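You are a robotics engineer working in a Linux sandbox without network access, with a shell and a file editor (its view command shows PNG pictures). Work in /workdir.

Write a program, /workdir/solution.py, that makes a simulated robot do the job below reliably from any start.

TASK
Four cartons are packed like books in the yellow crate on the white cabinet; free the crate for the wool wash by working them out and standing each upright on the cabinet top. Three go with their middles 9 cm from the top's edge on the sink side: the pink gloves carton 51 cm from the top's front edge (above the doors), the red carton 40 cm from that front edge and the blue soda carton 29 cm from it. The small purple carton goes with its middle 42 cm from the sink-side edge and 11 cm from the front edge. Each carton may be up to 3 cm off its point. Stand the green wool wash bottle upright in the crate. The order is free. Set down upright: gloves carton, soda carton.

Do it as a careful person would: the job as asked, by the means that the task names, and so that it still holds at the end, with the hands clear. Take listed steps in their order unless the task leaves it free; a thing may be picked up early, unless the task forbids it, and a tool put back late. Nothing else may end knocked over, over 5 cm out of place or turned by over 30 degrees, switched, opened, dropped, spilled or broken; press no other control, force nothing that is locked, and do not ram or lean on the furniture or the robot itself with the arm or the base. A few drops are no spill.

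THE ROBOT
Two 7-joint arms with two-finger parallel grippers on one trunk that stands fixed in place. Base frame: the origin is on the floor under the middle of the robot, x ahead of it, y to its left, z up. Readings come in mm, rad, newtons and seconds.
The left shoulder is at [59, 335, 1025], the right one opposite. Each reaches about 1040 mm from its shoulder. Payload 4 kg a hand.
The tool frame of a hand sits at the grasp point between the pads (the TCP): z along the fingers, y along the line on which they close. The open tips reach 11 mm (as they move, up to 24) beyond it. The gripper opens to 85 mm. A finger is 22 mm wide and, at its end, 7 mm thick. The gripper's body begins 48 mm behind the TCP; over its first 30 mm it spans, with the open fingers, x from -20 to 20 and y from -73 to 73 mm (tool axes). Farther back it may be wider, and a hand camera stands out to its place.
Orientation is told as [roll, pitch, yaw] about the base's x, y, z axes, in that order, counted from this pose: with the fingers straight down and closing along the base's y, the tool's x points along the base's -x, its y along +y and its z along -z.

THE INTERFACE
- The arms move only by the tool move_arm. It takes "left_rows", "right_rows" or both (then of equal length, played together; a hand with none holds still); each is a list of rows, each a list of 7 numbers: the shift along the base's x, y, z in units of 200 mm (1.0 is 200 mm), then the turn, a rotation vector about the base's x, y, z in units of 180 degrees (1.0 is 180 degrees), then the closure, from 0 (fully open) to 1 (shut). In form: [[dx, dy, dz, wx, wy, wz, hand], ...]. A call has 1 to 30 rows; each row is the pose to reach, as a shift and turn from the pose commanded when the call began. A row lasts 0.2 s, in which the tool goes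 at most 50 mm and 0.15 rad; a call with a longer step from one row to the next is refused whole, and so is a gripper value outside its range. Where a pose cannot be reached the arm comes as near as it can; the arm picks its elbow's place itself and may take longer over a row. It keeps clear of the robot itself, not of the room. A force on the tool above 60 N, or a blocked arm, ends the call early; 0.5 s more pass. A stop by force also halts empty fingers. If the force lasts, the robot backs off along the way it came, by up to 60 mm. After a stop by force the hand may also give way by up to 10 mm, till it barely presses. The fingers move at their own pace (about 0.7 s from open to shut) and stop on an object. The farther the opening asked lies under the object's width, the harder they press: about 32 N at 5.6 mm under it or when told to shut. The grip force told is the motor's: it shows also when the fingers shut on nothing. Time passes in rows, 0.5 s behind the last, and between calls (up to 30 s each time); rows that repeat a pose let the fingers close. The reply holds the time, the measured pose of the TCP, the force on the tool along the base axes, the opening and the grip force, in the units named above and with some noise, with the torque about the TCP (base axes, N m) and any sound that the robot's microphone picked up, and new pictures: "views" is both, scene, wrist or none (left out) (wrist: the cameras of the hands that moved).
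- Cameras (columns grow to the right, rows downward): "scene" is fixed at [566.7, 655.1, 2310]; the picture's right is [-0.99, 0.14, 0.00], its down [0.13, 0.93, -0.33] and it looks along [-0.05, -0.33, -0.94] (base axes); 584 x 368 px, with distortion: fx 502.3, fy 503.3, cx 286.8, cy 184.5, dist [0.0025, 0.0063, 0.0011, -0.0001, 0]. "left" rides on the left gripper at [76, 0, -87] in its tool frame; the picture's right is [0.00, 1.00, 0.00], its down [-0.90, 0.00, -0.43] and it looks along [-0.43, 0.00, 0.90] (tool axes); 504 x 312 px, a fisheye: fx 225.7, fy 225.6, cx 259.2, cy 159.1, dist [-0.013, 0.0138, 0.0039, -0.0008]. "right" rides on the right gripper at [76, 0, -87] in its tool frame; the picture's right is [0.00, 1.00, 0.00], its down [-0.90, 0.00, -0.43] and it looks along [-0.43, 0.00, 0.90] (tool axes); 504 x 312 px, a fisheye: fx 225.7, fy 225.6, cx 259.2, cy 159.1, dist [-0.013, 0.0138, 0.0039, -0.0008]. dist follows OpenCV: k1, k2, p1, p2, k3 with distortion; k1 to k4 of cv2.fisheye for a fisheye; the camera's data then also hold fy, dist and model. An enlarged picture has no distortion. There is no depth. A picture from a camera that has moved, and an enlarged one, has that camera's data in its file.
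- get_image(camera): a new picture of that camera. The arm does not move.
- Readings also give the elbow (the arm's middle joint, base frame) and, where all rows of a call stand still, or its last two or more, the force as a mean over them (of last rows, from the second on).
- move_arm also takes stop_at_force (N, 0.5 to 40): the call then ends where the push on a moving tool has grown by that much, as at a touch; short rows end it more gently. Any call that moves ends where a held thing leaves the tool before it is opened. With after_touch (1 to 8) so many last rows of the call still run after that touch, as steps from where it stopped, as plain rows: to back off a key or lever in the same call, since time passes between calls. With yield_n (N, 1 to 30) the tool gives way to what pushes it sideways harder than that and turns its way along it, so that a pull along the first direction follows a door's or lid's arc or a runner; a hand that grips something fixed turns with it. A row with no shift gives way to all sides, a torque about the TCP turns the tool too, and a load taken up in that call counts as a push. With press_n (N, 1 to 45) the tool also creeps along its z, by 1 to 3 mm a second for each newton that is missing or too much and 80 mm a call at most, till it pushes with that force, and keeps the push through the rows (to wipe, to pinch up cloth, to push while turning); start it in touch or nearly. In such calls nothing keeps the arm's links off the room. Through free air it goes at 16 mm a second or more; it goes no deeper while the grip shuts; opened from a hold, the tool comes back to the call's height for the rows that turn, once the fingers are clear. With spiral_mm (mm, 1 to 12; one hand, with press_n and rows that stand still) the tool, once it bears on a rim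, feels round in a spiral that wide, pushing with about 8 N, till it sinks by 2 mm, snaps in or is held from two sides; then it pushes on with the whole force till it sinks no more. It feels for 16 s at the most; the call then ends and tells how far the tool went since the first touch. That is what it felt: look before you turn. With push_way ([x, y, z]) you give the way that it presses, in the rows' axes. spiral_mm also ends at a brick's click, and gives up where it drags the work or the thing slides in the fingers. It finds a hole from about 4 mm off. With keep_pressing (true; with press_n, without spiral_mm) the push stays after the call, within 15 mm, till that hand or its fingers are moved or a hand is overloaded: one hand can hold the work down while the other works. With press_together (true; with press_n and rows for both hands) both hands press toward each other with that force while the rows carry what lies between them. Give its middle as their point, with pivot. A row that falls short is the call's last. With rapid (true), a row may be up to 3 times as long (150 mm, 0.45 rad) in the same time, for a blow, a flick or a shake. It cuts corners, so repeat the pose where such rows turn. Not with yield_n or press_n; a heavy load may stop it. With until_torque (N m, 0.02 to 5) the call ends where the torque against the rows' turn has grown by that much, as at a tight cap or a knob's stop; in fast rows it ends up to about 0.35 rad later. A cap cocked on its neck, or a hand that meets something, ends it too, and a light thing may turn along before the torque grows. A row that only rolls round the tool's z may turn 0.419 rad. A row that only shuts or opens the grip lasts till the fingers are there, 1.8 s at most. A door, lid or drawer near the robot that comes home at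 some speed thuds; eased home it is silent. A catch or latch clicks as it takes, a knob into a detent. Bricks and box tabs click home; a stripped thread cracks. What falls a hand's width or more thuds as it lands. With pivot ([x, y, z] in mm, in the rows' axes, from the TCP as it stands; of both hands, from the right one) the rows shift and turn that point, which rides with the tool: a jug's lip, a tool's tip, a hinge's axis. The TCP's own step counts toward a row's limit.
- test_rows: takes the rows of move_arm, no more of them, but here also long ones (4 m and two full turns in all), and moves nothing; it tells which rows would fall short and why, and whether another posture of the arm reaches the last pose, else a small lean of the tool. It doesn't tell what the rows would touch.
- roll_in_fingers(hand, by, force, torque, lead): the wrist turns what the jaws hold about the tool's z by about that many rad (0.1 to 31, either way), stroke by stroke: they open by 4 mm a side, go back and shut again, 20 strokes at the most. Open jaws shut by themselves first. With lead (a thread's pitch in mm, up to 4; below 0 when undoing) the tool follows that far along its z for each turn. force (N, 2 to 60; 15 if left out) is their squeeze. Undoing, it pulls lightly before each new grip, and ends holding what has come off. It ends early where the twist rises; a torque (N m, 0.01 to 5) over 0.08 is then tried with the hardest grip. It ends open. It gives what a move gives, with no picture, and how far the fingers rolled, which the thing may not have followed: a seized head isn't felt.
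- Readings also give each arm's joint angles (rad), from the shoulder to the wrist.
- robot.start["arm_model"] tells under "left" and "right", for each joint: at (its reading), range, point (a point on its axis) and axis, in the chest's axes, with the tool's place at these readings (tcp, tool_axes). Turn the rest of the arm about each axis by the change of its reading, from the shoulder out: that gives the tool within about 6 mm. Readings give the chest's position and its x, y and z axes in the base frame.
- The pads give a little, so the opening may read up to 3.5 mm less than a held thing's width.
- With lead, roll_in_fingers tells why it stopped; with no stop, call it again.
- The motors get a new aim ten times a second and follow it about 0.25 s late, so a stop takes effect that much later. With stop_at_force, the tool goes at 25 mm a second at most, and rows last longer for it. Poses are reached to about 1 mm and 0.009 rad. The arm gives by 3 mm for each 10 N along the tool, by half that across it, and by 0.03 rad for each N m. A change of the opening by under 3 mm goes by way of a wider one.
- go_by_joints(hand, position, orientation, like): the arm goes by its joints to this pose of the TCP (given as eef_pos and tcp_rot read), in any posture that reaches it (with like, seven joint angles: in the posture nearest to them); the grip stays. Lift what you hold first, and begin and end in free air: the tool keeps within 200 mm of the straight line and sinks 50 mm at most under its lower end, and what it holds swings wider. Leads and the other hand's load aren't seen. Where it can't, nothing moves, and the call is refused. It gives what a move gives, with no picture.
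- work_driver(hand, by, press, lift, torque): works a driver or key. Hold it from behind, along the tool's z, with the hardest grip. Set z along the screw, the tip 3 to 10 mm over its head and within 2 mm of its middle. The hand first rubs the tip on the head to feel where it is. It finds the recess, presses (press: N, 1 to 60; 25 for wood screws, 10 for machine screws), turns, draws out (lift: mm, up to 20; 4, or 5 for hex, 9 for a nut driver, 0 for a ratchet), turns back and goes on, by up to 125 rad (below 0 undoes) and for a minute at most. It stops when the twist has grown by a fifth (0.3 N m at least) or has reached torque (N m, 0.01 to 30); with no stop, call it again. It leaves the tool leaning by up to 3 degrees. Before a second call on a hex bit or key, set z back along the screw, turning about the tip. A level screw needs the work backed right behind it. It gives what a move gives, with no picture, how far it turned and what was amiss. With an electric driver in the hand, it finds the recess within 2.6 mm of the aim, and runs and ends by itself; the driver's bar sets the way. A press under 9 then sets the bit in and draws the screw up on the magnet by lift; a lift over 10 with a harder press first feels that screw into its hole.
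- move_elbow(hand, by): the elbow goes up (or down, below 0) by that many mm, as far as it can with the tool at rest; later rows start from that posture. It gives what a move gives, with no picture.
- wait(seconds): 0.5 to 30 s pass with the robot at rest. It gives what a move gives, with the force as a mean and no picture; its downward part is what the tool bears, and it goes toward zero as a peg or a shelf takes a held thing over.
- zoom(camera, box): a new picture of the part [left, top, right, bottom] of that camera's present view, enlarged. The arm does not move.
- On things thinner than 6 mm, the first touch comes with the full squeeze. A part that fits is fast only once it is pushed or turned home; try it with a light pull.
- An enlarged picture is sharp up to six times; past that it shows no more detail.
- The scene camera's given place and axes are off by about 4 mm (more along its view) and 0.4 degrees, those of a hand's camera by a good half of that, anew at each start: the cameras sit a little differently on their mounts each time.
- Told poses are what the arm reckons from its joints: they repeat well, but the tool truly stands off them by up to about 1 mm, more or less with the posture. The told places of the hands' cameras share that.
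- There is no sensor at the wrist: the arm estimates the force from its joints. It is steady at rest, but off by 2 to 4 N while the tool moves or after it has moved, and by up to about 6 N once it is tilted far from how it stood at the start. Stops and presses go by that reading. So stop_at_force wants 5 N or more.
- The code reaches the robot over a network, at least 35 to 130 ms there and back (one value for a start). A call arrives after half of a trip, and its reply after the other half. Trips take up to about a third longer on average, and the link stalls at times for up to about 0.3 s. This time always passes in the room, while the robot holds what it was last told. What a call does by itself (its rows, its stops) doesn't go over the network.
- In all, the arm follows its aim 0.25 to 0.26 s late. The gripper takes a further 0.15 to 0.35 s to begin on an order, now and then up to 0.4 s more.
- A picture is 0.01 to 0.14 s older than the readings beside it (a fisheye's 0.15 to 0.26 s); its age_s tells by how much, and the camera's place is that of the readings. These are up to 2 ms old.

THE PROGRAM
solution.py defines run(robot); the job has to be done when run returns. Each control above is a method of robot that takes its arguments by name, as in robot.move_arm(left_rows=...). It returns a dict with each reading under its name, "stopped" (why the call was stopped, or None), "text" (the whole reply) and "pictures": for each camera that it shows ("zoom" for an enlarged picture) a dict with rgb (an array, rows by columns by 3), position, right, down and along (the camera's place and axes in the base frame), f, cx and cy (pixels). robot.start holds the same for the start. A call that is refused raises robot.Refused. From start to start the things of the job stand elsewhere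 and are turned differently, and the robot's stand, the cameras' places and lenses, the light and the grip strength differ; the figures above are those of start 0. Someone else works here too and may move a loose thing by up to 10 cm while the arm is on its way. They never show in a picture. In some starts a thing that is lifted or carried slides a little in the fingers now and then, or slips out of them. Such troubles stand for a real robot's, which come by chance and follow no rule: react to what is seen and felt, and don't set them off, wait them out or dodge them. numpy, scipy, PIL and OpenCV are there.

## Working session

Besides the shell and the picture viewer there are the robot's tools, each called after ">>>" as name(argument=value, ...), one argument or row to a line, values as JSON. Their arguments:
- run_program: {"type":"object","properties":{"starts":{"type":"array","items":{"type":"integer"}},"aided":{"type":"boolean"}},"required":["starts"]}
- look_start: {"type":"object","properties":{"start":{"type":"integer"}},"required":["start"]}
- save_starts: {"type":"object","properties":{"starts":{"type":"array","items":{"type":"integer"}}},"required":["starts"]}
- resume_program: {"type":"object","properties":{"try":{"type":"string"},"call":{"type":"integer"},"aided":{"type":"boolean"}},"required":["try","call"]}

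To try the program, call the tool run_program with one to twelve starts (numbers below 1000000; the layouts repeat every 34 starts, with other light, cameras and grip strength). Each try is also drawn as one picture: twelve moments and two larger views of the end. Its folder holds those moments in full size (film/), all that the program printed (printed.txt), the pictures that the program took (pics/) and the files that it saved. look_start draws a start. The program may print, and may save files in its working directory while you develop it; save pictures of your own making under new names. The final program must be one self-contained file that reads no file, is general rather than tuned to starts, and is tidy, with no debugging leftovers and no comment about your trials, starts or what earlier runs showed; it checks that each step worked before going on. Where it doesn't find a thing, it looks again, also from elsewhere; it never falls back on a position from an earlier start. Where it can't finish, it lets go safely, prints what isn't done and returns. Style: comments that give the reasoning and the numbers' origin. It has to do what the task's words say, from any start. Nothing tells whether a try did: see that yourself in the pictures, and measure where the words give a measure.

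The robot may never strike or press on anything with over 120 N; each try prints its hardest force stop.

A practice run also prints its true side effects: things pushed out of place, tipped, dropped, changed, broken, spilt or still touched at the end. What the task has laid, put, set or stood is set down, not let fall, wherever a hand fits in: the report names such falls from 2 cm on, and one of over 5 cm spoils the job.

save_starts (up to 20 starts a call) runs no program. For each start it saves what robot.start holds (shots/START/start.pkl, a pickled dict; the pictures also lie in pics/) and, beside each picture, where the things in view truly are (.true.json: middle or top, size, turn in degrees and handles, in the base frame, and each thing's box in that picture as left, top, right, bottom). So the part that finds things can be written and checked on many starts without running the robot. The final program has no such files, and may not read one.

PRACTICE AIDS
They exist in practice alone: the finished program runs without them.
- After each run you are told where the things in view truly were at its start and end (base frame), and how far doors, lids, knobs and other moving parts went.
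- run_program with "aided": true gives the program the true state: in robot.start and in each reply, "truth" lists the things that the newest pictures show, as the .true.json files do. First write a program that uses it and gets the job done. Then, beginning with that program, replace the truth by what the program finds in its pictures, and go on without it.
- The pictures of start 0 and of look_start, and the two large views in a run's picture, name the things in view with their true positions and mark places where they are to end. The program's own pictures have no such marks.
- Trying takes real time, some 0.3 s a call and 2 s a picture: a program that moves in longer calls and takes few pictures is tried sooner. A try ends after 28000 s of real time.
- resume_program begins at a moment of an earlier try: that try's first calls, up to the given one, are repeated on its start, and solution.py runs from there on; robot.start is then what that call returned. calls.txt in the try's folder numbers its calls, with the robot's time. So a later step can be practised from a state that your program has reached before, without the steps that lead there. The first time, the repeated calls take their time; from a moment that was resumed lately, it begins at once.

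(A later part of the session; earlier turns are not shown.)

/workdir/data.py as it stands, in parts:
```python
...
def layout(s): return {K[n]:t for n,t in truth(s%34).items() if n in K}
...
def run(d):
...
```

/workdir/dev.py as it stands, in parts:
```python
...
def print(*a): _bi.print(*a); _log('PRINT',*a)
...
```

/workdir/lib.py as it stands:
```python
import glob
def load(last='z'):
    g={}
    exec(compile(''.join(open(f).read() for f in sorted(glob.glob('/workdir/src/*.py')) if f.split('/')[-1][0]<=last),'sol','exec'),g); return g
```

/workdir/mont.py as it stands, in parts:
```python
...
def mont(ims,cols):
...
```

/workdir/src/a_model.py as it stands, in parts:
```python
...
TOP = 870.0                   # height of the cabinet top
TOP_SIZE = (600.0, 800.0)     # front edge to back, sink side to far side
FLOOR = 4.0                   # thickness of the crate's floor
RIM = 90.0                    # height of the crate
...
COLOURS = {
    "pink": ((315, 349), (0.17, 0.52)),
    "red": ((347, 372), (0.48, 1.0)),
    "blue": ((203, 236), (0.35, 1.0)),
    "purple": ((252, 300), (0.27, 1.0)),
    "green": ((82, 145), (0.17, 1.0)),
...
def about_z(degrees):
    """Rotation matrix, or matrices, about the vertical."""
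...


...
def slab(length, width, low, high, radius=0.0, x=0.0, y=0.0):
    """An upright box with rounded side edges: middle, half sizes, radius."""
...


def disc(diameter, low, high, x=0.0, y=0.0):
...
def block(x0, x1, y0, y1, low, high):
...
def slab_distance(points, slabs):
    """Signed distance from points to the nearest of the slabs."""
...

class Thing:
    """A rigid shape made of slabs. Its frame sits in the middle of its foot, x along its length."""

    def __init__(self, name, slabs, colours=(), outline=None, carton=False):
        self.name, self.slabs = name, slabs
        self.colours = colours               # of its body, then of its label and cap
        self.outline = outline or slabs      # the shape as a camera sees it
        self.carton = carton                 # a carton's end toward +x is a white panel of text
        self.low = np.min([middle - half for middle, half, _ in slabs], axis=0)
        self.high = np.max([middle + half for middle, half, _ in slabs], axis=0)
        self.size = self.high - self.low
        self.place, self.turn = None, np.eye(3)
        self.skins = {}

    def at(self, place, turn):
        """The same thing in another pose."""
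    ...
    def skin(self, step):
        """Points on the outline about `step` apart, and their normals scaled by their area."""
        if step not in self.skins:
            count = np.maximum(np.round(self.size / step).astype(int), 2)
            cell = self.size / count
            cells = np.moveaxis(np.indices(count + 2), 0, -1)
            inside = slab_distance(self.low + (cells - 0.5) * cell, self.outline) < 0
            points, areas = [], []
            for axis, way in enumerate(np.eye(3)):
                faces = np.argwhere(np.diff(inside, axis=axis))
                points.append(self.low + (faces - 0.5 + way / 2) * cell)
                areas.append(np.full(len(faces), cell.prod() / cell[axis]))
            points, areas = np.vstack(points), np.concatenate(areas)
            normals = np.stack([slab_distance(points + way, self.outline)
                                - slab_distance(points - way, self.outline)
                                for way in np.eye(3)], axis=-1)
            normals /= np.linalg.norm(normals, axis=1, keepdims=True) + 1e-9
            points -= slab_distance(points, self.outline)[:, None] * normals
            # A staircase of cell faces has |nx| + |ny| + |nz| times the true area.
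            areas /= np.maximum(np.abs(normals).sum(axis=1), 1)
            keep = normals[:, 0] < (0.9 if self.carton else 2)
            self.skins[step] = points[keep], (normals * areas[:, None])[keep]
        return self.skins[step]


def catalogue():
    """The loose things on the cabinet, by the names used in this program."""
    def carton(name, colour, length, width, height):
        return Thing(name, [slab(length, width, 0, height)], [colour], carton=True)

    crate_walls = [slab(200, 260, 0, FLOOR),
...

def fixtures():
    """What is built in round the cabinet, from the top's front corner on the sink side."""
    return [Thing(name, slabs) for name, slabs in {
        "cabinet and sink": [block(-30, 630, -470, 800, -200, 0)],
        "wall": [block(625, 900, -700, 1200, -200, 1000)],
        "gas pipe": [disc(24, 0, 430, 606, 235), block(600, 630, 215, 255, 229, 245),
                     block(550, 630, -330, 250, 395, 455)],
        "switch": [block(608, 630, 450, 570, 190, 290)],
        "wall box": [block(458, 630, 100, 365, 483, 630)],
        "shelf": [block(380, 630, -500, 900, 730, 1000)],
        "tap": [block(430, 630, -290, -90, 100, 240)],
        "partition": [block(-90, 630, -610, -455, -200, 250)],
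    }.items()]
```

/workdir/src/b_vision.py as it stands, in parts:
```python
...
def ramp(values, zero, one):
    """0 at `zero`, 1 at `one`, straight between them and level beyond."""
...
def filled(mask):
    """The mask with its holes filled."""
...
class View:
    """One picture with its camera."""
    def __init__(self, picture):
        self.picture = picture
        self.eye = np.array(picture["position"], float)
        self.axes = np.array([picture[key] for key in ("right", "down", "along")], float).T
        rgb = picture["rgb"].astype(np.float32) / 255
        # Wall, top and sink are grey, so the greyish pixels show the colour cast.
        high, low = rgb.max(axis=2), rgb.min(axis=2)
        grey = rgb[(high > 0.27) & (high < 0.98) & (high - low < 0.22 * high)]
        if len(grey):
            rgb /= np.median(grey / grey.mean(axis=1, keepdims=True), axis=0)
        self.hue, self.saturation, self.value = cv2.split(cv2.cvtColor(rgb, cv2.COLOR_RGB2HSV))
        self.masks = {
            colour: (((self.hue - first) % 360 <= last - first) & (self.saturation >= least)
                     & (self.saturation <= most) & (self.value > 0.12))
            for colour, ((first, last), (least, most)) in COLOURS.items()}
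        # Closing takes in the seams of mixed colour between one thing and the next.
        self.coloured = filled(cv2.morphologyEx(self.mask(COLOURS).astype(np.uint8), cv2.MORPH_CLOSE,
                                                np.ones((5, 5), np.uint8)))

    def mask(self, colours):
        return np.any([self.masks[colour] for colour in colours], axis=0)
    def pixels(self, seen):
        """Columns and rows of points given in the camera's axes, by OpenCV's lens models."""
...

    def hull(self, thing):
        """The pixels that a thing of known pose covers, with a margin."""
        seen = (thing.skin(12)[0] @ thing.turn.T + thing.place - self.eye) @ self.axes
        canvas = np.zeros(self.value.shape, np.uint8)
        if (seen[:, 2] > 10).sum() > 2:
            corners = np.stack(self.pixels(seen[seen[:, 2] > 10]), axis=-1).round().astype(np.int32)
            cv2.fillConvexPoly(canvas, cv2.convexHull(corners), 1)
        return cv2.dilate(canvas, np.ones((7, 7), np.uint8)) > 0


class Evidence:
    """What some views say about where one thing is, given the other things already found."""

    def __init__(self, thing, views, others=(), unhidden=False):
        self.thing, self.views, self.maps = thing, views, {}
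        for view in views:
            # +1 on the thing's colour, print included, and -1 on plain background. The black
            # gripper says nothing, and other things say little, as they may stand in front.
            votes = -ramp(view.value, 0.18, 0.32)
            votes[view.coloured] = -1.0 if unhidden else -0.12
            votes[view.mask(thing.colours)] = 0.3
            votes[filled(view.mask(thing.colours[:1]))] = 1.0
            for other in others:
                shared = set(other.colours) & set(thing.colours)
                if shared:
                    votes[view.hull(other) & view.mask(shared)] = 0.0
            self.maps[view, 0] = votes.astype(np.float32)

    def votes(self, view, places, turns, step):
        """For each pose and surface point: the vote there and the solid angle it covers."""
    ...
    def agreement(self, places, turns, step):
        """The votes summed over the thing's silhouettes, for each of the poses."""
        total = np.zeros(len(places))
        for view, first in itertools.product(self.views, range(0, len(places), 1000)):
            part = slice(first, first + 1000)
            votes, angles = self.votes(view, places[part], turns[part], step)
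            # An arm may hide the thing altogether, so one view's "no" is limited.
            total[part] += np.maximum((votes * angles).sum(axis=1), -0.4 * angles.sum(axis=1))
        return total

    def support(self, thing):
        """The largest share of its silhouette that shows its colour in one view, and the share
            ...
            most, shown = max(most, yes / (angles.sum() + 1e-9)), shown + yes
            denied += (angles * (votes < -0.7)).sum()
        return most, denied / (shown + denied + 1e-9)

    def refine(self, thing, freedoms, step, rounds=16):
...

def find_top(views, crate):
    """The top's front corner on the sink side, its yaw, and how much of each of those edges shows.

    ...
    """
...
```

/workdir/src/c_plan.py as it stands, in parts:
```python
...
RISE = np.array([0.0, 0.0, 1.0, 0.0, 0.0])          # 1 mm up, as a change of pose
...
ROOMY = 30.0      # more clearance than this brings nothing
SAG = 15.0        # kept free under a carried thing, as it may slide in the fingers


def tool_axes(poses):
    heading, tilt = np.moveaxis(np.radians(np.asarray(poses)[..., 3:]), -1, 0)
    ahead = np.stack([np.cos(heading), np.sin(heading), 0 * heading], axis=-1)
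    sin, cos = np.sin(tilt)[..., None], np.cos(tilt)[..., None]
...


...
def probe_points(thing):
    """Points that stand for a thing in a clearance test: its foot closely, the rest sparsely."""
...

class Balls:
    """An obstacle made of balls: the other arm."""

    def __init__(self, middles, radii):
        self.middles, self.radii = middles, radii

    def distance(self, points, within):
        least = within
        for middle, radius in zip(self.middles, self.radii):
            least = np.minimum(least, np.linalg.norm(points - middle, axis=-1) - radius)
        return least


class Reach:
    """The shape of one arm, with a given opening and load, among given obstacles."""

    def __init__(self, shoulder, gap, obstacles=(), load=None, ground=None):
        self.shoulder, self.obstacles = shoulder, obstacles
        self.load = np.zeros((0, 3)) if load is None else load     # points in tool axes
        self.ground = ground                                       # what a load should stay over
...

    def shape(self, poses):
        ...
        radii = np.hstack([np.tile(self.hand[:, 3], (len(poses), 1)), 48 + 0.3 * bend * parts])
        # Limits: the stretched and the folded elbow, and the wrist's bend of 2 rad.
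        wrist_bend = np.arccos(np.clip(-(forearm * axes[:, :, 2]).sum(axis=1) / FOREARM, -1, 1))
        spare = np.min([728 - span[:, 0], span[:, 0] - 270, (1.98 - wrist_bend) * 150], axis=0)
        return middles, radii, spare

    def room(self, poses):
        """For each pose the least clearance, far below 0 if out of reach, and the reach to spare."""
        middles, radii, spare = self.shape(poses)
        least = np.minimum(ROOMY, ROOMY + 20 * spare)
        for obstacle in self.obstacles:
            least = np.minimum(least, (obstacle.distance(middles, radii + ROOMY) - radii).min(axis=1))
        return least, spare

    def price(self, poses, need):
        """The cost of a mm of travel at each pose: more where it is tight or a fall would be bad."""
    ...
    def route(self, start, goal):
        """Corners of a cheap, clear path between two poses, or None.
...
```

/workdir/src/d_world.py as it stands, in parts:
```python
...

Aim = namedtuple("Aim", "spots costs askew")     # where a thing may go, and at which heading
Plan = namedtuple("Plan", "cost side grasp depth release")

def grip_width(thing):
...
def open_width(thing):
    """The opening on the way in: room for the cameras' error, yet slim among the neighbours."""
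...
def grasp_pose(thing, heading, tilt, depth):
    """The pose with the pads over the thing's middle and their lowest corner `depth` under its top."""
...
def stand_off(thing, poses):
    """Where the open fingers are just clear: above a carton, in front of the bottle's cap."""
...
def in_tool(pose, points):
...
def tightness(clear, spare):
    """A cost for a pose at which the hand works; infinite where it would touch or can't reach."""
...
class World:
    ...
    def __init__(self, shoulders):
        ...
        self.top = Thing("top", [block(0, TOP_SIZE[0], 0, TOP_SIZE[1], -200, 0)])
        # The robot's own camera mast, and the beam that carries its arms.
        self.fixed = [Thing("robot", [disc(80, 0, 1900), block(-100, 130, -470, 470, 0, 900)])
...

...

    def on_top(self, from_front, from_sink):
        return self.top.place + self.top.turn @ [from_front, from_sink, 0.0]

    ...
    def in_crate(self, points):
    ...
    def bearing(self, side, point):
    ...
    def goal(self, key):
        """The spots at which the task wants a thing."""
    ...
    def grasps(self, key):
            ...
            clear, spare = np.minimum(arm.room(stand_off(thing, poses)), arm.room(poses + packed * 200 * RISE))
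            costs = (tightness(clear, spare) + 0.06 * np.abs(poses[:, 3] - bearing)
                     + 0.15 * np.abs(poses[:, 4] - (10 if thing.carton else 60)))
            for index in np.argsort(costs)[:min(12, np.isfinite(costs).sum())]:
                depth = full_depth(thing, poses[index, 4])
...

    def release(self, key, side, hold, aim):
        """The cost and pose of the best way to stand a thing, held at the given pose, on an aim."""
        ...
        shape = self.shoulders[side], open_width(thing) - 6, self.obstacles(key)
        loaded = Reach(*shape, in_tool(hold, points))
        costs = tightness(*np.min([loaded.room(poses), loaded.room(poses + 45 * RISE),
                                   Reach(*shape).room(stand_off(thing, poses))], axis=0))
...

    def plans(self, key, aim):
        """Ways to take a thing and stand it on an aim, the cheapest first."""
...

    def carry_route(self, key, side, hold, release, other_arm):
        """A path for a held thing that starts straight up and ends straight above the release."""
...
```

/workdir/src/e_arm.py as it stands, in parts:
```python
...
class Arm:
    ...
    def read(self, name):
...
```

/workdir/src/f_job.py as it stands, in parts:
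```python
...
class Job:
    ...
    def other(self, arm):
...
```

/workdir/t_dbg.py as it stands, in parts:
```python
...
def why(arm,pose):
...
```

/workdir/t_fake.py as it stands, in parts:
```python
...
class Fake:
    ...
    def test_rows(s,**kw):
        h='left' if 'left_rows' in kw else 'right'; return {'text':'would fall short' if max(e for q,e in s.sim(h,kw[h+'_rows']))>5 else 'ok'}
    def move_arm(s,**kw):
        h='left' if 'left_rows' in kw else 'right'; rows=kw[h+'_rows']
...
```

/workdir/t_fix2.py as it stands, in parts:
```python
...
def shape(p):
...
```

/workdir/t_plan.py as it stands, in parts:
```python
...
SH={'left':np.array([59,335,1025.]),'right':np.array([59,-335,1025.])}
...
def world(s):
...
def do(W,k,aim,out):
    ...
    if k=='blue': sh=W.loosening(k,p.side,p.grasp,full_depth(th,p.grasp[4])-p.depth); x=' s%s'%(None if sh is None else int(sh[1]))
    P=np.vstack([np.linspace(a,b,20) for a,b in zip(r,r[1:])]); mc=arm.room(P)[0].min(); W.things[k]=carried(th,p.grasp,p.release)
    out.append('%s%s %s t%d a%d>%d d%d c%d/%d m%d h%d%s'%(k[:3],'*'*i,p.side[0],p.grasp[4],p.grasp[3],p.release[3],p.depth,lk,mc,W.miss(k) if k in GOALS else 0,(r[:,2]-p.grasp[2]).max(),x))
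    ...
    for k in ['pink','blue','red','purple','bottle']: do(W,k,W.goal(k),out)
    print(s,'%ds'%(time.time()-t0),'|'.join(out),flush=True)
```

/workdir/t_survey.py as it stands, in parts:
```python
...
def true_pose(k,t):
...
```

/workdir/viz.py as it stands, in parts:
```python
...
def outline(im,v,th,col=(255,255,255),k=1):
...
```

```bash
cd /workdir && cat > t_ov.py <<'EOF'
import lib,sys; globals().update(lib.load('b'))
from data import *; from t_survey import true_pose; from viz import outline; from mont import mont
ims=[]
for spec in sys.argv[2:]:
    d,i=spec.split(':'); x=list(run('runs/'+d))[int(i)]; v=View(x['pic']); im=cv2.resize(x['pic']['rgb'][...,::-1],None,fx=2,fy=2,interpolation=cv2.INTER_CUBIC); C=catalogue()
    for k in sys.argv[1].split(','): p,y=true_pose(k,x['T'][k]); outline(im,v,C[k].at(p,about_z(y)),(255,0,255),2)
    u,w=v.pixels((C[k].at(p,about_z(y)).middle+[0,0,40]-v.eye)@v.axes); u=int(np.clip(2*u-230,0,im.shape[1]-460)); w=int(np.clip(2*w-230,0,im.shape[0]-460)); ims.append(im[w:w+460,u:u+460])
cv2.imwrite('v/ov.png',mont(ims,3))
EOF
python3 - <<'EOF'
from data import *
for d in('009_start7','009_start32'):
    print([(i,x['cam'][0],np.round(x['pic']['position']).astype(int).tolist()) for i,x in enumerate(run('runs/'+d)) if i<9 or 42<i<50])
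print(layout(7)['jug'])
EOF
```

```text
[(0, 'l', [412, 326, 1375]), (1, 'r', [412, -236, 1375]), (2, 'l', [383, 351, 1443]), (3, 'r', [382, -262, 1404]), (4, 's', [723, 498, 2005]), (5, 'l', [370, 540, 1449]), (6, 'r', [384, -42, 1439]), (7, 's', [723, 498, 2005]), (8, 'r', [416, -24, 1275]), (43, 'r', [503, -81, 1103]), (44, 'r', [502, -81, 1143]), (45, 'r', [508, 263, 1128]), (46, 'r', [508, 263, 1154]), (47, 'r', [495, 246, 1252]), (48, 'l', [776, 103, 1320]), (49, 'r', [305, -406, 1412])]
[(0, 'l', [412, 325, 1375]), (1, 'r', [412, -237, 1375]), (2, 'l', [383, 352, 1443]), (3, 'r', [382, -261, 1403]), (4, 's', [17, 44, 1514])]
{'name': 'bleach jug', 'centre': [725.0, 203.0, 1053.0], 'size': [189.0, 117.0, 362.0], 'yaw': -35.0, 'tilt': 0, 'foot_top_z': [872.0, 1234.0], 'box': [196, 194, 282, 272]}
```

```bash
cd /workdir && python3 t_ov.py ammonia,jug 009_start7:2 009_start7:3 009_start7:4 009_start7:5 009_start7:49 009_start32:3
```

```text
(no output)
```

View /workdir/v/ov.png

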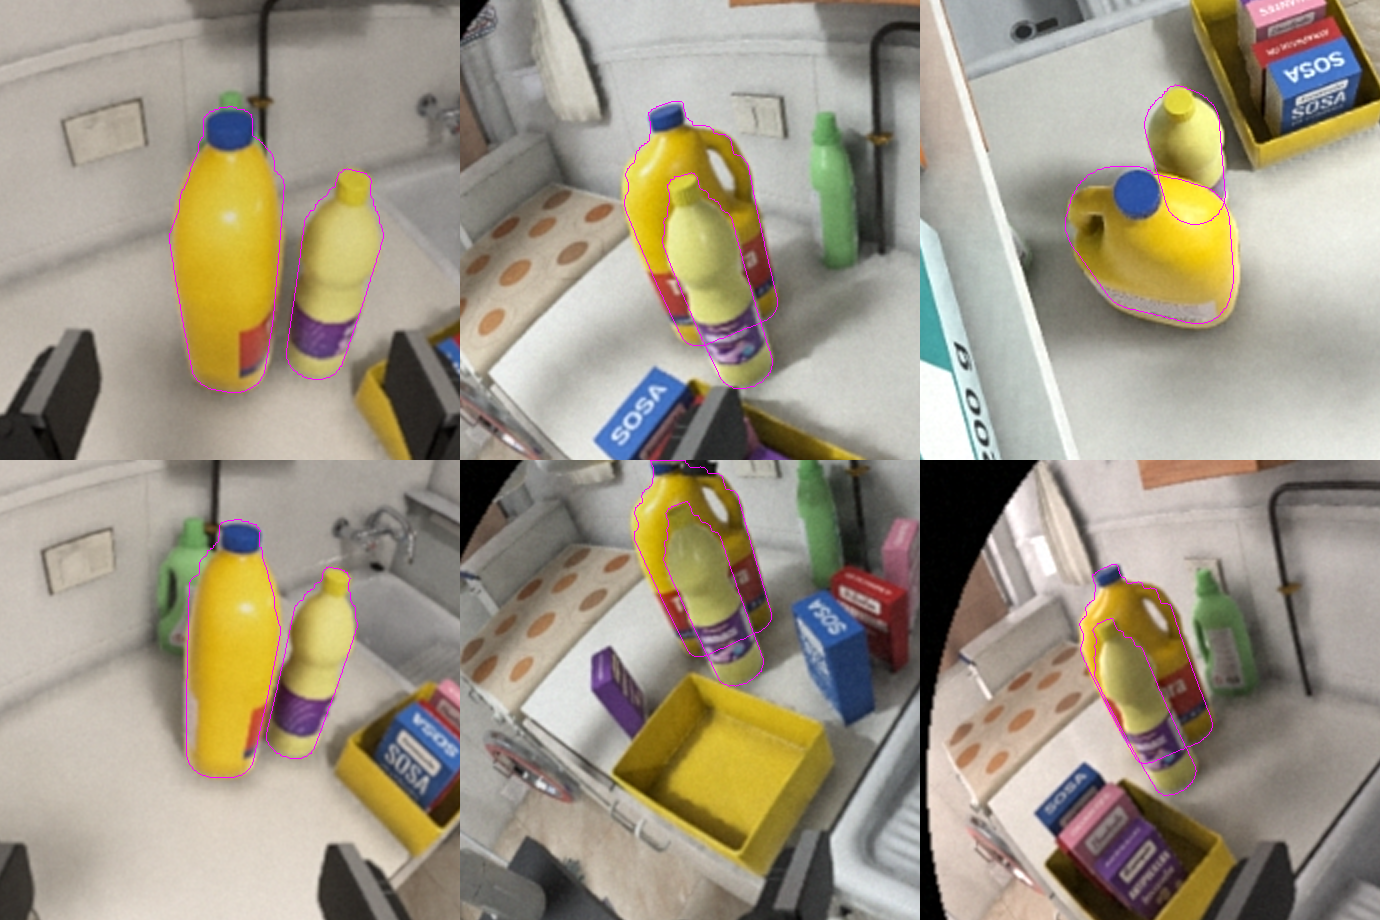

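```bash
cd /workdir
python3 - <<'EOF'
import re
p='src/b_vision.py'; s=open(p).read()
s=s.replace('''        self.coloured = filled(cv2.morphologyEx(self.mask(COLOURS).astype(np.uint8), cv2.MORPH_CLOSE,
                                                np.ones((5, 5), np.uint8)))
''','''        self.coloured = filled(cv2.morphologyEx(self.mask(COLOURS).astype(np.uint8), cv2.MORPH_CLOSE,
                                                np.ones((5, 5), np.uint8)))
        self.hidden = np.zeros_like(self.coloured)     # where an arm or a shelf is in the way
''')
a=s.index('    def hull(self, thing):'); b=s.index('class Evidence:')
s=s[:a]+'''    def covered(self, balls):
        """The pixels in which any of the balls shows, with a margin for the lens's stretching."""
        canvas = np.zeros(self.value.shape, np.uint8)
        seen = (balls.middles - self.eye) @ self.axes
        sizes = 1.25 * self.picture["f"] * balls.radii / np.linalg.norm(seen, axis=1) + 2
        for column, row, size in np.column_stack([*self.pixels(seen), sizes])[seen[:, 2] > balls.radii]:
            cv2.circle(canvas, (int(column), int(row)), int(size), 1, cv2.FILLED)
        return canvas > 0


'''+s[b:]
s=s.replace('''                    votes[view.hull(other) & view.mask(shared)] = 0.0
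''','''                    votes[view.covered(other.balls(20)) & view.mask(shared)] = 0.0
            votes[view.hidden] = 0.0
''')
s=s.replace('''            # An arm may hide the thing altogether, so one view's "no" is limited.''','''            # Something unknown may hide the thing altogether, so one view's "no" is limited.''')
s=s.replace('''            denied += (angles * (votes < -0.7)).sum()
        return most, denied / (shown + denied + 1e-9)''','''            denied += (angles * (votes < -0.7)).sum()
            shown += 0.05 * angles.sum()     # so that a mere sliver in view doesn't decide
        return most, denied / (shown + denied + 1e-9)''')
a=s.index('def find_top(')
s=s[:a]+'''def edge_map(view, points, axis, inward):
    """On a level grid of points: how much the picture brightens inward across an edge, and how much
    it changes in any way. Each is 1 for a clear edge that has plain grey on its inner side."""
    where = view.pixels((points - view.eye) @ view.axes)
    plain = ramp(view.saturation, 0.35, 0.25) * ramp(view.value, 0.2, 0.3) * ~view.hidden
    plain = np.roll(cv2.remap(plain, *where, cv2.INTER_LINEAR), -4 * inward, axis)
    looks = cv2.remap(np.dstack([np.log(view.value + 0.1), view.saturation]), *where, cv2.INTER_LINEAR,
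                      borderMode=cv2.BORDER_REPLICATE)
    looks = cv2.GaussianBlur(looks, (0, 0), sigmaX=(3, 0.7)[axis], sigmaY=(0.7, 3)[axis])
    rise = inward * np.gradient(looks, axis=axis) / 0.06
    return plain * np.tanh([rise[..., 0], np.hypot(rise[..., 0], 2 * rise[..., 1])])


def find_top(views, crate):
    """The top's front corner on the sink side, its yaw, and how much of each of those edges shows.

    All views are mapped onto the top's plane. There its rectangle, which holds the crate, is laid
    where the pictures turn darker outward along its front, sink-side and far edges. The doors' upper
    edge is asked for as well, or it might be taken for the front edge.
    """
    cell = 2.0
    depth, width = (int(side / cell) for side in TOP_SIZE)
    offsets = np.moveaxis(np.indices((2 * depth, 2 * width)), 0, -1) * cell - TOP_SIZE
    plane = np.dstack([offsets + crate.place[:2], np.full(offsets.shape[:2], TOP)])
    edges = sum(np.array([edge_map(view, plane, 0, 1)[0], edge_map(view, plane + DOOR_EDGE, 0, 1)[1],
                          edge_map(view, plane, 1, 1)[0], edge_map(view, plane, 1, -1)[0]])
                for view in views)
    best = (-np.inf,)
    for yaw in np.arange(-10, 10.1, 0.25):
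        warp = cv2.getRotationMatrix2D((width, depth), -yaw, 1.0)
        turned = np.array([cv2.warpAffine(edge, warp, edge.shape[::-1]) for edge in edges])
        across, back = turned[:2, :depth].cumsum(axis=2), turned[2:].cumsum(axis=1)
        front, doors = across[..., width:] - across[..., :width]
        sink, far = back[:, depth:] - back[:, :depth]
        score = front + 0.7 * doors + sink[:, :width] + 0.5 * far[:, width:]
        corner = np.unravel_index(np.argmax(score), score.shape)
        if score[corner] > best[0]:
            best = score[corner], offsets[corner], yaw, min(front[corner] / width, sink[corner] / depth)
    _, offset, yaw, shown = best
    turn = about_z(yaw)
    return np.append(crate.place[:2], TOP) + turn @ np.append(offset, 0), turn, shown
'''
open(p,'w').write(s)

p='src/a_model.py'; s=open(p).read()
s=s.replace('''FLOOR = 4.0 ''','''DOOR_EDGE = (-19, 0, -22)     # the doors' upper outer edge, from the top's front edge
FLOOR = 4.0 ''')
s=s.replace('''class Thing:
''','''class Balls:
    """A shape made of balls."""

    def __init__(self, middles, radii):
        self.middles, self.radii = middles, np.broadcast_to(radii, len(middles))

    def distance(self, points, within):
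        least = within
        for middle, radius in zip(self.middles, self.radii):
            least = np.minimum(least, np.linalg.norm(points - middle, axis=-1) - radius)
        return least


class Thing:
''')
s=s.replace('''    def __init__(self, name, slabs, colours=(), outline=None, carton=False):
        self.name, self.slabs = name, slabs
''','''    def __init__(self, name, slabs, colours=(), outline=None, carton=False, weight=0.0):
        self.name, self.slabs = name, slabs
        self.weight = weight                 # in newtons
''')
s=s.replace('''        return self.skins[step]

''','''        return self.skins[step]

    def balls(self, step):
        """Balls about `step` apart that cover the outline."""
        return Balls(self.skin(step)[0] @ self.turn.T + self.place, 0.6 * step)

''',1)
s=s.replace('''    def carton(name, colour, length, width, height):
        return Thing(name, [slab(length, width, 0, height)], [colour], carton=True)
''','''    def carton(name, colour, length, width, height, weight):
        return Thing(name, [slab(length, width, 0, height)], [colour], carton=True, weight=weight)
''')
a=s.index('    return {\n        "ammonia"'); b=s.index('def fixtures')
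s=s[:a]+'''    # The jug's handle stands out of the outline that is fitted, and it may be on either side.
    jug_outline = [slab(178, 108, 0, 260, 45), slab(148, 84, 0, 300, 42), slab(108, 68, 0, 322, 34),
                   disc(58, 0, 340), disc(46, 0, 368)]
    jug = jug_outline + [slab(188, 116, 0, 250, 45), slab(172, 56, 0, 304, 28), slab(134, 56, 0, 330, 28)]
    return {
        "ammonia": Thing("ammonia bottle", [disc(86, 0, 255), disc(68, 0, 278), disc(48, 0, 295),
                                            disc(34, 0, 321)], ["lemon", "purple"]),
        "jug": Thing("bleach jug", jug, ["yellow", "red", "blue", "lemon"], outline=jug_outline),
        "crate": Thing("crate", crate_walls, ["yellow"], outline=[slab(200, 260, 0, RIM, 10)]),
        # The wool wash's frame is on the axis of its cap, which has a wider collar.
        "bottle": Thing("wool wash bottle", [slab(112, 72, 0, 185, 30), slab(92, 60, 0, 205, 30),
                                             slab(74, 52, 0, 220, 26), slab(60, 50, 0, 234, 25),
                                             disc(48, 0, 250), disc(34, 0, 281)], ["green"], weight=10.5),
        "pink": carton("pink gloves carton", "pink", 100, 40, 180, 2.5),
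        "blue": carton("blue soda carton", "blue", 110, 55, 170, 10.0),
        "purple": carton("purple carton", "purple", 90, 40, 140, 2.0),
        "red": carton("red carton", "red", 120, 40, 150, 3.0),
    }


'''+s[b:]
open(p,'w').write(s)
EOF
cat > t_top.py <<'EOF'
import lib,sys,time; globals().update(lib.load('b'))
from data import *
from t_survey import true_pose
for d in sorted(glob.glob('runs/'+sys.argv[1])):
    s=int(d.split('start')[1]); D=[x for x in run(d) if x['tag']!='start' or x['cam']!='scene']; 
    if '/00' in d and d[7]<'9': D=[x for x in D if x['tag'] in('down','over')]
    D=D[:5]
    if not D: continue
    T=layout(s); C=catalogue(); p,y=true_pose('crate',T['crate']); cr=C['crate'].at(p,about_z(y))
    V=[View(x['pic']) for x in D]; o=corner(s); t=time.time()
    c,R,sh=find_top(V,cr); print(d,len(V),(c[:2]-o).round(1),'%.2f'%np.degrees(np.arcsin(R[1,0])),'%.2f'%sh,'%.1fs'%(time.time()-t))
EOF
python3 t_top.py '00[789]*'
```

```text
runs/007_start100 5 [-2.  4.] 0.00 2.16 1.4s
runs/007_start102 5 [-2.  5.] 0.00 1.15 1.4s
runs/007_start109 5 [1. 6.] 0.00 1.57 1.4s
runs/007_start112 5 [-2.  2.] 0.00 2.33 1.4s
runs/007_start116 5 [-4.  2.] 0.00 1.36 1.4sTraceback (most recent call last):
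  File "/workdir/t_top.py", line 5, in <module>
    s=int(d.split('start')[1]); D=[x for x in run(d) if x['tag']!='start' or x['cam']!='scene'];
                                              ~~~^^^
  File "/workdir/data.py", line 18, in run
    for i,(tag,r) in enumerate(pickle.load(open(d+'/log.pkl','rb'))):
                                           ~~~~^^^^^^^^^^^^^^^^^^^
FileNotFoundError: [Errno 2] No such file or directory: 'runs/007_start125/log.pkl'
```

```bash
cd /workdir && python3 t_top.py '00[89]*'
```

```text
runs/008_start108 5 [-6.  0.] 0.00 1.15 1.4s
runs/008_start117 5 [-2.  4.] 0.00 1.42 1.4s
runs/008_start125 5 [0. 6.] 0.00 0.98 1.6s
runs/008_start133 5 [-2.  2.] 0.00 1.28 1.5s
runs/008_start134 5 [2. 2.] 0.00 1.56 1.5s
runs/008_start135 5 [-4.  3.] 0.00 2.25 1.5s
runs/009_start0 5 [-2.  3.] 0.00 1.91 1.5s
runs/009_start32 5 [0. 4.] 0.00 1.76 1.5s
runs/009_start59 5 [0. 1.] 0.00 1.15 1.6s
runs/009_start7 5 [-1.  4.] 0.00 1.53 1.5s
```

```bash
cd /workdir && python3 - <<'EOF'
p='src/c_plan.py'; s=open(p).read()
a=s.index('class Balls:'); b=s.index('class Reach:')
s=s[:a]+s[b:]
s=s.replace('''SAG = 15.0        # kept free under a carried thing, as it may slide in the fingers
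''','''SAG = 15.0        # kept free under a carried thing, as it may slide in the fingers
# The arm's own weight (N) as it acts at the elbow, the wrist and the TCP, and the most moment (N mm)
# that the shoulder motor holds; fitted to what the stretched arm can lift. It is under 1 kg far out.
OWN_WEIGHT, SHOULDER_MOMENT = (18.9, 21.0, 10.8), 37200.0
''')
s=s.replace('''    def __init__(self, shoulder, gap, obstacles=(), load=None, ground=None):
        self.shoulder, self.obstacles = shoulder, obstacles
''','''    def __init__(self, shoulder, gap, obstacles=(), load=None, weight=0.0, ground=None):
        self.shoulder, self.obstacles = shoulder, obstacles
        self.weights = np.add(OWN_WEIGHT, [0, 0, weight + 1.5])    # 1.5 N are kept in hand
''')
s=s.replace('''        # Limits: the stretched and the folded elbow, and the wrist's bend of 2 rad.
''','''        # Limits: the stretched and the folded elbow, the wrist's bend of 2 rad, the shoulder's strength.
        levers = np.stack([wrist + forearm, wrist, poses[:, :3]], axis=1) - self.shoulder
        moment = np.linalg.norm(self.weights @ levers[..., :2], axis=1)
''')
s=s.replace('''        spare = np.min([728 - span[:, 0], span[:, 0] - 270, (1.98 - wrist_bend) * 150], axis=0)
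''','''        spare = np.min([728 - span[:, 0], span[:, 0] - 270, (1.98 - wrist_bend) * 150,
                        (SHOULDER_MOMENT - moment) / self.weights.sum()], axis=0)
''')
s=s.replace('''        least = np.minimum(ROOMY, ROOMY + 20 * spare)
        for obstacle in self.obstacles:
''','''        least = np.minimum(ROOMY, ROOMY + 20 * spare)
        # The arm keeps its elbow clear of the robot by itself, so there only the hand counts.
        hand = slice(len(self.hand))
        least = np.minimum(least, (slab_distance(middles[:, hand], TRUNK) - radii[:, hand]).min(axis=1))
        for obstacle in self.obstacles:
''')
s=s.replace('''

def tool_axes(poses):''','''# The robot's camera mast, and the beam that carries its arms.
TRUNK = [disc(80, 0, 1900), block(-100, 130, -470, 470, 0, 900)]


def tool_axes(poses):''',1)
open(p,'w').write(s)

p='src/d_world.py'; s=open(p).read()
a=s.index("        # The robot's own camera mast"); b=s.index('    def on_top(')
s=s[:a]+'''        self.fixed = []

    def set_top(self, corner, turn):
        self.top = self.top.at(corner, turn)
        self.fixed = [fixture.at(corner, turn) for fixture in fixtures()]

    def overhead(self):
        """The fixtures that can hide a thing from a camera above them."""
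        return [fixture.balls(50) for fixture in self.fixed if fixture.low[2] > 400]

'''+s[b:]
s=s.replace('''            costs = (tightness(clear, spare) + 0.06 * np.abs(poses[:, 3] - bearing)
                     + 0.15 * np.abs(poses[:, 4] - (10 if thing.carton else 60)))
''','''            too_far = np.maximum(-Reach(shoulder, 0, weight=thing.weight).room(poses)[1], 0)
            costs = (tightness(clear, spare) + 0.15 * too_far + 0.06 * np.abs(poses[:, 3] - bearing)
                     + 0.15 * np.abs(poses[:, 4] - (10 if thing.carton else 60)))
''')
s=s.replace('''        loaded = Reach(*shape, in_tool(hold, points))
''','''        loaded = Reach(*shape, in_tool(hold, points), thing.weight)
''')
a=s.index('    def carry_route(')
s=s[:a]+'''    def drawn_in(self, key, side, hold):
        """Where the arm is strong enough to lift a held thing: the pose itself, or else the best one
        to which it can slide the thing along the top. None if there is no such pose."""
        thing = self.things[key]
        points = probe_points(thing)
        points[:, 2] = np.maximum(points[:, 2], thing.place[2] + ROOMY)
        shape = self.shoulders[side], grip_width(thing), self.obstacles(key), in_tool(hold, points)
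        ways = about_z(self.bearing(side, hold[:3]) + np.arange(120.0, 241, 10))[:, :, 0]
        lengths = np.arange(0, 200, 5)
        poses = hold + np.pad(ways[:, None] * lengths[:, None], ((0, 0), (0, 0), (0, 2)))
        lifted = Reach(*shape, thing.weight).room(poses.reshape(-1, 5) + 30 * RISE)[1].reshape(len(ways), -1)
        if lifted[0, 0] > 0:
            return hold
        clear = Reach(*shape).room(poses.reshape(-1, 5) + EASING * RISE)[0].reshape(len(ways), -1)
        costs = tightness(np.minimum.accumulate(clear, axis=1), lifted) + tightness(clear, lifted) + lengths / 8
        return poses.reshape(-1, 5)[np.argmin(costs)] if np.isfinite(costs.min()) else None

    def carry_route(self, key, side, hold, release, other_arm):
        """A path for a held thing from straight above where it is lifted to straight above the release."""
        thing, lift_off = self.things[key], self.drawn_in(key, side, hold)
        if lift_off is None:
            return None
        points = probe_points(thing)
        points[:, 2] -= SAG * ((points - thing.place) @ thing.turn[:, 2] < 1)
        shape = self.shoulders[side], grip_width(thing)
        obstacles, load = self.obstacles(key, shut_crate=True), in_tool(hold, points)
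        ends = []
        for pose in (lift_off, release):
            # In the crate the way is straight up or down, past the rim and the other cartons.
            beside = [other for other in obstacles if self.in_crate(pose[:3]) and self.in_crate(other.place)]
            poses = pose + np.arange(0, 260, 3)[:, None] * RISE
            ends.append(poses[np.argmax(Reach(*shape, beside + [self.top], load).room(poses)[0] > 14)])
        return Reach(*shape, obstacles + [other_arm], load, thing.weight, self.top).route(*ends)
'''
s=s.replace('''
Aim = namedtuple''','''EASING = 12.0            # a lift that takes most of a thing's weight off the top while it slides

Aim = namedtuple''',1)
open(p,'w').write(s)
p='t_plan.py'; s=open(p).read()
s=s.replace("    P=np.vstack(","    dr=W.drawn_in(k,p.side,p.grasp)\n    if (dr!=p.grasp).any(): x+=' DRAG%s c%d cap%.1f'%((dr-p.grasp)[:2].round(),Reach(SH[p.side],48,W.obstacles(k)).room(np.linspace(p.grasp,dr,20)+12*RISE)[0].min(),max(w for w in np.arange(0,12,.2) if Reach(SH[p.side],48,weight=w-1.5).shape(p.grasp[None])[2][0]>0))\n    P=np.vstack(")
s=s.replace("    print(s,'%ds'%(time.time()-t0),'|'.join(out),flush=True)","    print(s,'%ds'%(time.time()-t0),'|'.join(o for o in out if len(sys.argv)<3 or o.startswith(sys.argv[2]) or 'FAIL' in o),flush=True)")
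open(p,'w').write(s)
EOF
export OMP_NUM_THREADS=1 OPENBLAS_NUM_THREADS=1
(python3 t_plan.py "range(0,17)" bot > /tmp/a.txt 2>&1 &  python3 t_plan.py "range(17,34)" bot > /tmp/b.txt 2>&1; wait); cat /tmp/a.txt /tmp/b.txt
```

```text
0 8s bot r t60 a18>41 d53 c30/17 m0 h142
1 7s bot r t60 a22>40 d53 c30/28 m0 h138
2 7s bot r t60 a27>41 d53 c30/29 m0 h137
3 7s bot r t60 a20>36 d53 c30/15 m0 h140
4 7s bot r t60 a12>37 d53 c30/10 m0 h157
5 7s bot r t60 a24>37 d53 c30/26 m0 h146
6 11s bot r t60 a19>36 d53 c30/30 m0 h52|bot r t55 a34>35 d53 c30/15 m0 h142
7 6s bottle FAIL(24)
8 7s bot r t60 a18>30 d53 c30/27 m0 h147
9 7s bot r t60 a23>39 d53 c30/21 m0 h159
10 7s bot l t70 a9>-33 d53 c17/30 m0 h139 DRAG[-159.  -73.] c23 cap7.0
11 7s bot r t75 a28>1 d53 c30/27 m0 h140 DRAG[-112.  -75.] c20 cap6.2
12 8s bot r t60 a55>25 d53 c30/22 m0 h218
13 7s bot r t60 a27>39 d53 c30/30 m0 h142
14 8s bot l t45 a-2>-40 d53 c17/15 m0 h150 DRAG[-79. -61.] c18 cap11.0
15 6s bottle FAIL(12)
16 7s bot r t90 a57>72 d53 c30/26 m0 h229 DRAG[-109. -117.] c25 cap5.4
17 8s bot r t60 a21>33 d53 c30/30 m0 h136
18 7s bot r t60 a17>32 d53 c30/28 m0 h138
19 7s bot l t60 a-2>-36 d53 c30/25 m0 h136
20 7s bot r t60 a17>28 d53 c30/28 m0 h147
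21 7s bot l t55 a-17>-47 d53 c15/25 m0 h147 DRAG[-133.  -70.] c19 cap8.2
22 7s bot l t65 a11>-42 d53 c30/26 m0 h236 DRAG[-88. -18.] c30 cap9.0
23 7s bot r t60 a16>1 d53 c30/25 m0 h241 DRAG[-42. -17.] c30 cap11.2
24 7s bot r t60 a20>37 d53 c30/19 m0 h143
25 7s bot r t60 a23>39 d53 c30/26 m0 h142
26 7s bot r t65 a23>34 d53 c30/30 m0 h162 DRAG[-46. -20.] c30 cap10.8
27 8s bot r t60 a18>38 d53 c30/14 m0 h142
28 8s bot r t60 a25>41 d53 c30/25 m0 h142
29 8s bot r t60 a23>37 d53 c30/17 m0 h137
30 8s bot r t60 a19>41 d53 c30/30 m0 h142
31 8s bot r t60 a21>17 d53 c30/15 m0 h257
32 4s bottle FAIL(0)
33 7s bot r t60 a32>6 d53 c16/18 m0 h141 DRAG[-67. -60.] c19 cap8.8
```

```bash
cd /workdir && cat > t_dbg2.py <<'EOF'
from t_dbg import *
for s in eval(sys.argv[1]):
    W=world(s); out=[]
    for k in ['pink','blue','red','purple']: do(W,k,W.goal(k),out)
    k='bottle'; th=W.things[k]; print(s,th.place,'jug',W.things['jug'].place,'amm',W.things['ammonia'].place)
    for p in W.plans(k,W.goal(k))[:24:2]:
        dr=W.drawn_in(k,p.side,p.grasp); cap=max(w for w in np.arange(0,12,.2) if Reach(SH[p.side],48,weight=w-1.5).shape(p.grasp[None])[2][0]>0)
        print('  ',p.side,'%d'%p.cost,p.grasp,'cap %.1f'%cap,None if dr is None else ((dr-p.grasp)[:2],W.carry_route(k,p.side,p.grasp,p.release,far) is not None, why(Reach(SH[p.side],48,W.obstacles(k),weight=10.5),dr+30*RISE)))
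    if not W.plans(k,W.goal(k)):
      for side in SH:
        b=W.bearing(side,th.place); arm=Reach(SH[side],open_width(th),W.obstacles(k)); L=[]
        for h in np.arange(-60,61,5):
          for t in range(30,91,5):
            g=grasp_pose(th,b+h,t,53); c,sp=np.minimum(arm.room(g[None]),arm.room(stand_off(th,g[None])))[:,0]; L.append((c if sp>0 else -99,h,g))
        for c,h,g in sorted(L,key=lambda a:-a[0])[:4]: print(' ',side,h,g,why(arm,g),'|',why(arm,stand_off(th,g)))
EOF
python3 t_dbg2.py "[7,15,32]"
```

```text
7 [942. 106. 870.] jug [725. 203. 872.] amm [649. 105. 870.]
   left 36 [ 936.  105. 1119.    5.   55.] cap 7.0 None
   left 41 [ 936.  106. 1119.    0.   55.] cap 7.4 None
   right 44 [ 935.  103. 1114.   22.   75.] cap 5.2 None
   right 47 [ 936.  103. 1116.   22.   70.] cap 5.0 None
   right 48 [ 936.  103. 1111.   27.   85.] cap 5.6 None
   right 48 [ 936.  103. 1109.   27.   90.] cap 5.4 None
   right 49 [ 936.  103. 1114.   27.   75.] cap 5.4 None
   left 49 [ 935.  103. 1111.   25.   85.] cap 6.2 None
   left 51 [ 936.  103. 1113.   25.   80.] cap 6.2 None
   left 52 [ 936.  105. 1118.   10.   60.] cap 7.2 None
   left 53 [ 936.  103. 1114.   25.   75.] cap 6.0 None
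   right 54 [ 936.  102. 1113.   32.   80.] cap 5.4 None
15 [938.  20. 870.] jug [736. 103. 872.] amm [660.   5. 870.]
   right 27 [ 932.   16. 1116.   32.   70.] cap 7.0 None
   right 29 [ 932.   16. 1117.   32.   65.] cap 6.6 None
   right 30 [ 932.   17. 1117.   27.   65.] cap 6.8 None
   right 32 [ 932.   15. 1114.   37.   75.] cap 7.0 None
   right 32 [ 932.   15. 1111.   37.   85.] cap 7.2 None
   right 33 [ 932.   15. 1109.   37.   90.] cap 7.0 None
32 [884. 457. 870.] jug [708. 477. 872.] amm [632. 379. 870.]
  left 50 [ 881.  452. 1117.   58.   65.] sp6 bleach j:2(h23) | sp15 bleach j:9(h21)
  left 55 [ 881.  451. 1114.   63.   75.] sp2 bleach j:1(h22) | sp11 
  left 50 [ 881.  451. 1116.   58.   70.] sp17 bleach j:1(h22) | sp29 bleach j:11(h21)
  left 55 [ 881.  451. 1109.   63.   90.] sp20 bleach j:0(h22) | sp32 bleach j:11(h21)
  right -60 [ 881.  458. 1122.  -16.   30.] sp-406 bleach j:9(h27) | sp-414 
  right -60 [ 880.  458. 1122.  -16.   35.] sp-393 bleach j:1(h27) | sp-398 bleach j:6(h27)
  right -60 [ 880.  459. 1121.  -16.   40.] sp-380 bleach j:-4(h27) | sp-383 bleach j:-3(h27)
  right -60 [ 879.  459. 1121.  -16.   45.] sp-368 bleach j:-19(h32) | sp-368 bleach j:-14(h27)
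```

```bash
cd /workdir && python3 - <<'EOF'
import pickle,numpy as np,glob
print(glob.glob('runs/010_start7/*'))
import os
for f in ('log.txt','printed.txt','calls.txt'):
    if os.path.exists('runs/010_start7/'+f): print(f, open('runs/010_start7/'+f).read()[-2200:])
EOF
cat exp/e5.py | tail -30; ls runs/010_start7/film
```

```text
['runs/010_start7/film', 'runs/010_start7/calls.txt', 'runs/010_start7/solution.py', 'runs/010_start7/printed.txt', 'runs/010_start7/pics', 'runs/010_start7/film.png']
printed.txt [0, 0, 4] [935.5, 103.4, 1119.1] [0.76, 0.76, -4.01] [0.138, 1.028, -0.871, 0.653, 1.464, 0.846, -0.897]  [([946.0, 107.0, 993.0], 1)]
[0, 0, 4] [936.0, 103.0, 1119.3] [0.79, 0.33, -6.41] [0.141, 1.031, -0.873, 0.642, 1.459, 0.85, -0.885]  [([946.0, 107.0, 993.0], 1)]
[0, 0, 4] [936.4, 102.9, 1119.4] [1.01, 0.28, -6.97] [0.143, 1.035, -0.876, 0.632, 1.452, 0.855, -0.873]  [([946.0, 107.0, 994.0], 1)]
[0, 0, 4] [937.4, 103.2, 1119.8] [0.47, -0.21, -7.2] [0.148, 1.038, -0.88, 0.613, 1.443, 0.864, -0.853]  [([947.0, 107.0, 994.0], 1)]
wait [937.2, 103.2, 1119.8] [0.7, -0.09, -7.51] [0.148, 1.038, -0.88, 0.611, 1.442, 0.866, -0.852]  [([946.0, 107.0, 994.0], 1)]
[-15, 0, 3] [922.1, 103.2, 1119.5] [0.09, -1.69, -8.97] [0.124, 0.997, -0.866, 0.71, 1.45, 0.862, -0.92]  [([932.0, 107.0, 994.0], 1)]
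[-15, 0, 3] [907.9, 103.2, 1121.6] [1.1, -1.59, -9.58] [0.105, 0.956, -0.855, 0.792, 1.456, 0.855, -0.979]  [([917.0, 106.0, 996.0], 1)]
[-15, 0, 3] [890.0, 103.0, 1144.6] [0.01, -1.8, -9.78] [0.082, 0.904, -0.887, 0.862, 1.485, 0.874, -1.023]  [([901.0, 106.0, 1019.0], 0)]
[-15, 0, 3] [874.7, 103.5, 1147.2] [1.46, -1.18, -9.01] [0.065, 0.866, -0.878, 0.937, 1.489, 0.871, -1.075]  [([885.0, 106.0, 1021.0], 0)]
[-15, 0, 3] [859.9, 103.3, 1150.0] [1.43, -0.63, -9.52] [0.052, 0.829, -0.873, 1.002, 1.492, 0.869, -1.119]  [([869.0, 106.0, 1024.0], 1)]

calls.txt  47.1 s get_image
29 50.2 s move_arm
30 52.1 s move_arm
31 52.3 s get_image
32 55.6 s move_arm
33 55.7 s get_image
34 62.7 s move_arm
35 64.5 s move_arm
36 64.6 s get_image
37 67.6 s move_arm
38 68.8 s move_arm
39 70.6 s move_arm
40 70.8 s get_image
41 72.4 s move_arm
42 72.5 s get_image
43 75.3 s test_rows
44 78.7 s move_arm
45 79.0 s get_image
46 79.1 s get_image
47 79.3 s get_image
48 81.4 s test_rows
49 82.4 s move_arm
50 82.5 s get_image
51 82.7 s get_image
52 82.8 s get_image
53 85.0 s move_arm
54 85.1 s get_image
55 88.5 s move_arm
56 90.2 s move_arm
57 92.1 s move_arm
58 93.5 s move_arm
59 94.8 s move_arm
60 96.6 s move_arm
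61 98.3 s move_arm
62 98.5 s get_image
63 101.7 s move_arm
64 101.8 s get_image
65 108.5 s move_arm
66 109.8 s move_arm
67 109.9 s get_image
68 112.9 s move_arm
69 114.1 s move_arm
70 116.1 s move_arm
71 116.2 s get_image
72 118.1 s move_arm
73 118.2 s get_image
74 121.7 s test_rows
75 124.9 s move_arm
76 125.0 s get_image
77 125.1 s get_image
78 125.3 s get_image
79 127.6 s move_arm
80 127.7 s get_image
81 130.9 s move_arm
82 132.6 s move_arm
83 132.7 s get_image
84 136.3 s move_arm
85 136.5 s get_image
86 143.4 s move_arm
87 146.0 s move_arm
88 146.1 s get_image
89 149.2 s move_arm
90 150.4 s move_arm
91 152.6 s move_arm
92 152.7 s get_image
93 155.1 s move_arm
94 155.2 s get_image
95 157.0 s test_rows
96 160.3 s move_arm
97 160.5 s get_image
98 160.6 s get_image
99 160.8 s get_image
100 163.0 s move_arm
101 163.1 s get_image
102 166.2 s move_arm
103 168.2 s move_arm
104 168.3 s get_image
105 171.2 s move_arm
106 171.3 s get_image
107 177.1 s move_arm
108 177.2 s get_image
109 178.4 s move_arm
110 180.9 s move_arm
111 182.1 s move_arm
112 183.9 s move_arm
113 184.0 s get_image
114 185.9 s move_arm
115 186.0 s get_image
116 191.4 s move_arm
117 194.8 s test_rows
118 201.2 s move_arm
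119 201.3 s get_image
120 201.5 s get_image
121 201.6 s get_image
122 203.6 s move_arm
123 203.7 s get_image
124 207.3 s move_arm
125 209.7 s move_arm
126 211.3 s move_arm
127 212.9 s move_arm
128 214.5 s move_arm
129 216.3 s move_arm
130 219.0 s wait
131 220.8 s move_arm
132 222.7 s move_arm
133 225.3 s move_arm
134 227.1 s move_arm
135 229.7 s move_arm

import numpy as np
np.set_printoptions(precision=3,suppress=True,linewidth=200)
def run(robot):
    c=1-40/85
    def mv(d,n=2,tag='',**k):
        rows=[[*(np.array(d)*(i+1)/n/200).tolist(),0,0,0,c] for i in range(n)]; r=robot.move_arm(left_rows=rows+[rows[-1]]*3,views='wrist',**k); sh(r,tag or str(d))
    def sh(r,tag):
        b=[(t['centre'],t['tilt']) for t in r.get('truth',[]) if t['name']=='wool wash bottle']
        print(tag,r['left_eef_pos'],r.get('left_mean force',r['left_wrist_force']),r['left_joint angles'],(r['stopped'] or '')[28:50],b)
    for i in range(4): mv([0,0,4])
    sh(robot.wait(seconds=2),'wait')
    for i in range(5): mv([-15,0,3],n=3)
00_0s.png
01_17s.png
02_37s.png
03_56s.png
04_75s.png
05_88s.png
06_109s.png
07_125s.png
08_153s.png
09_181s.png
10_201s.png
11_230s.png
```

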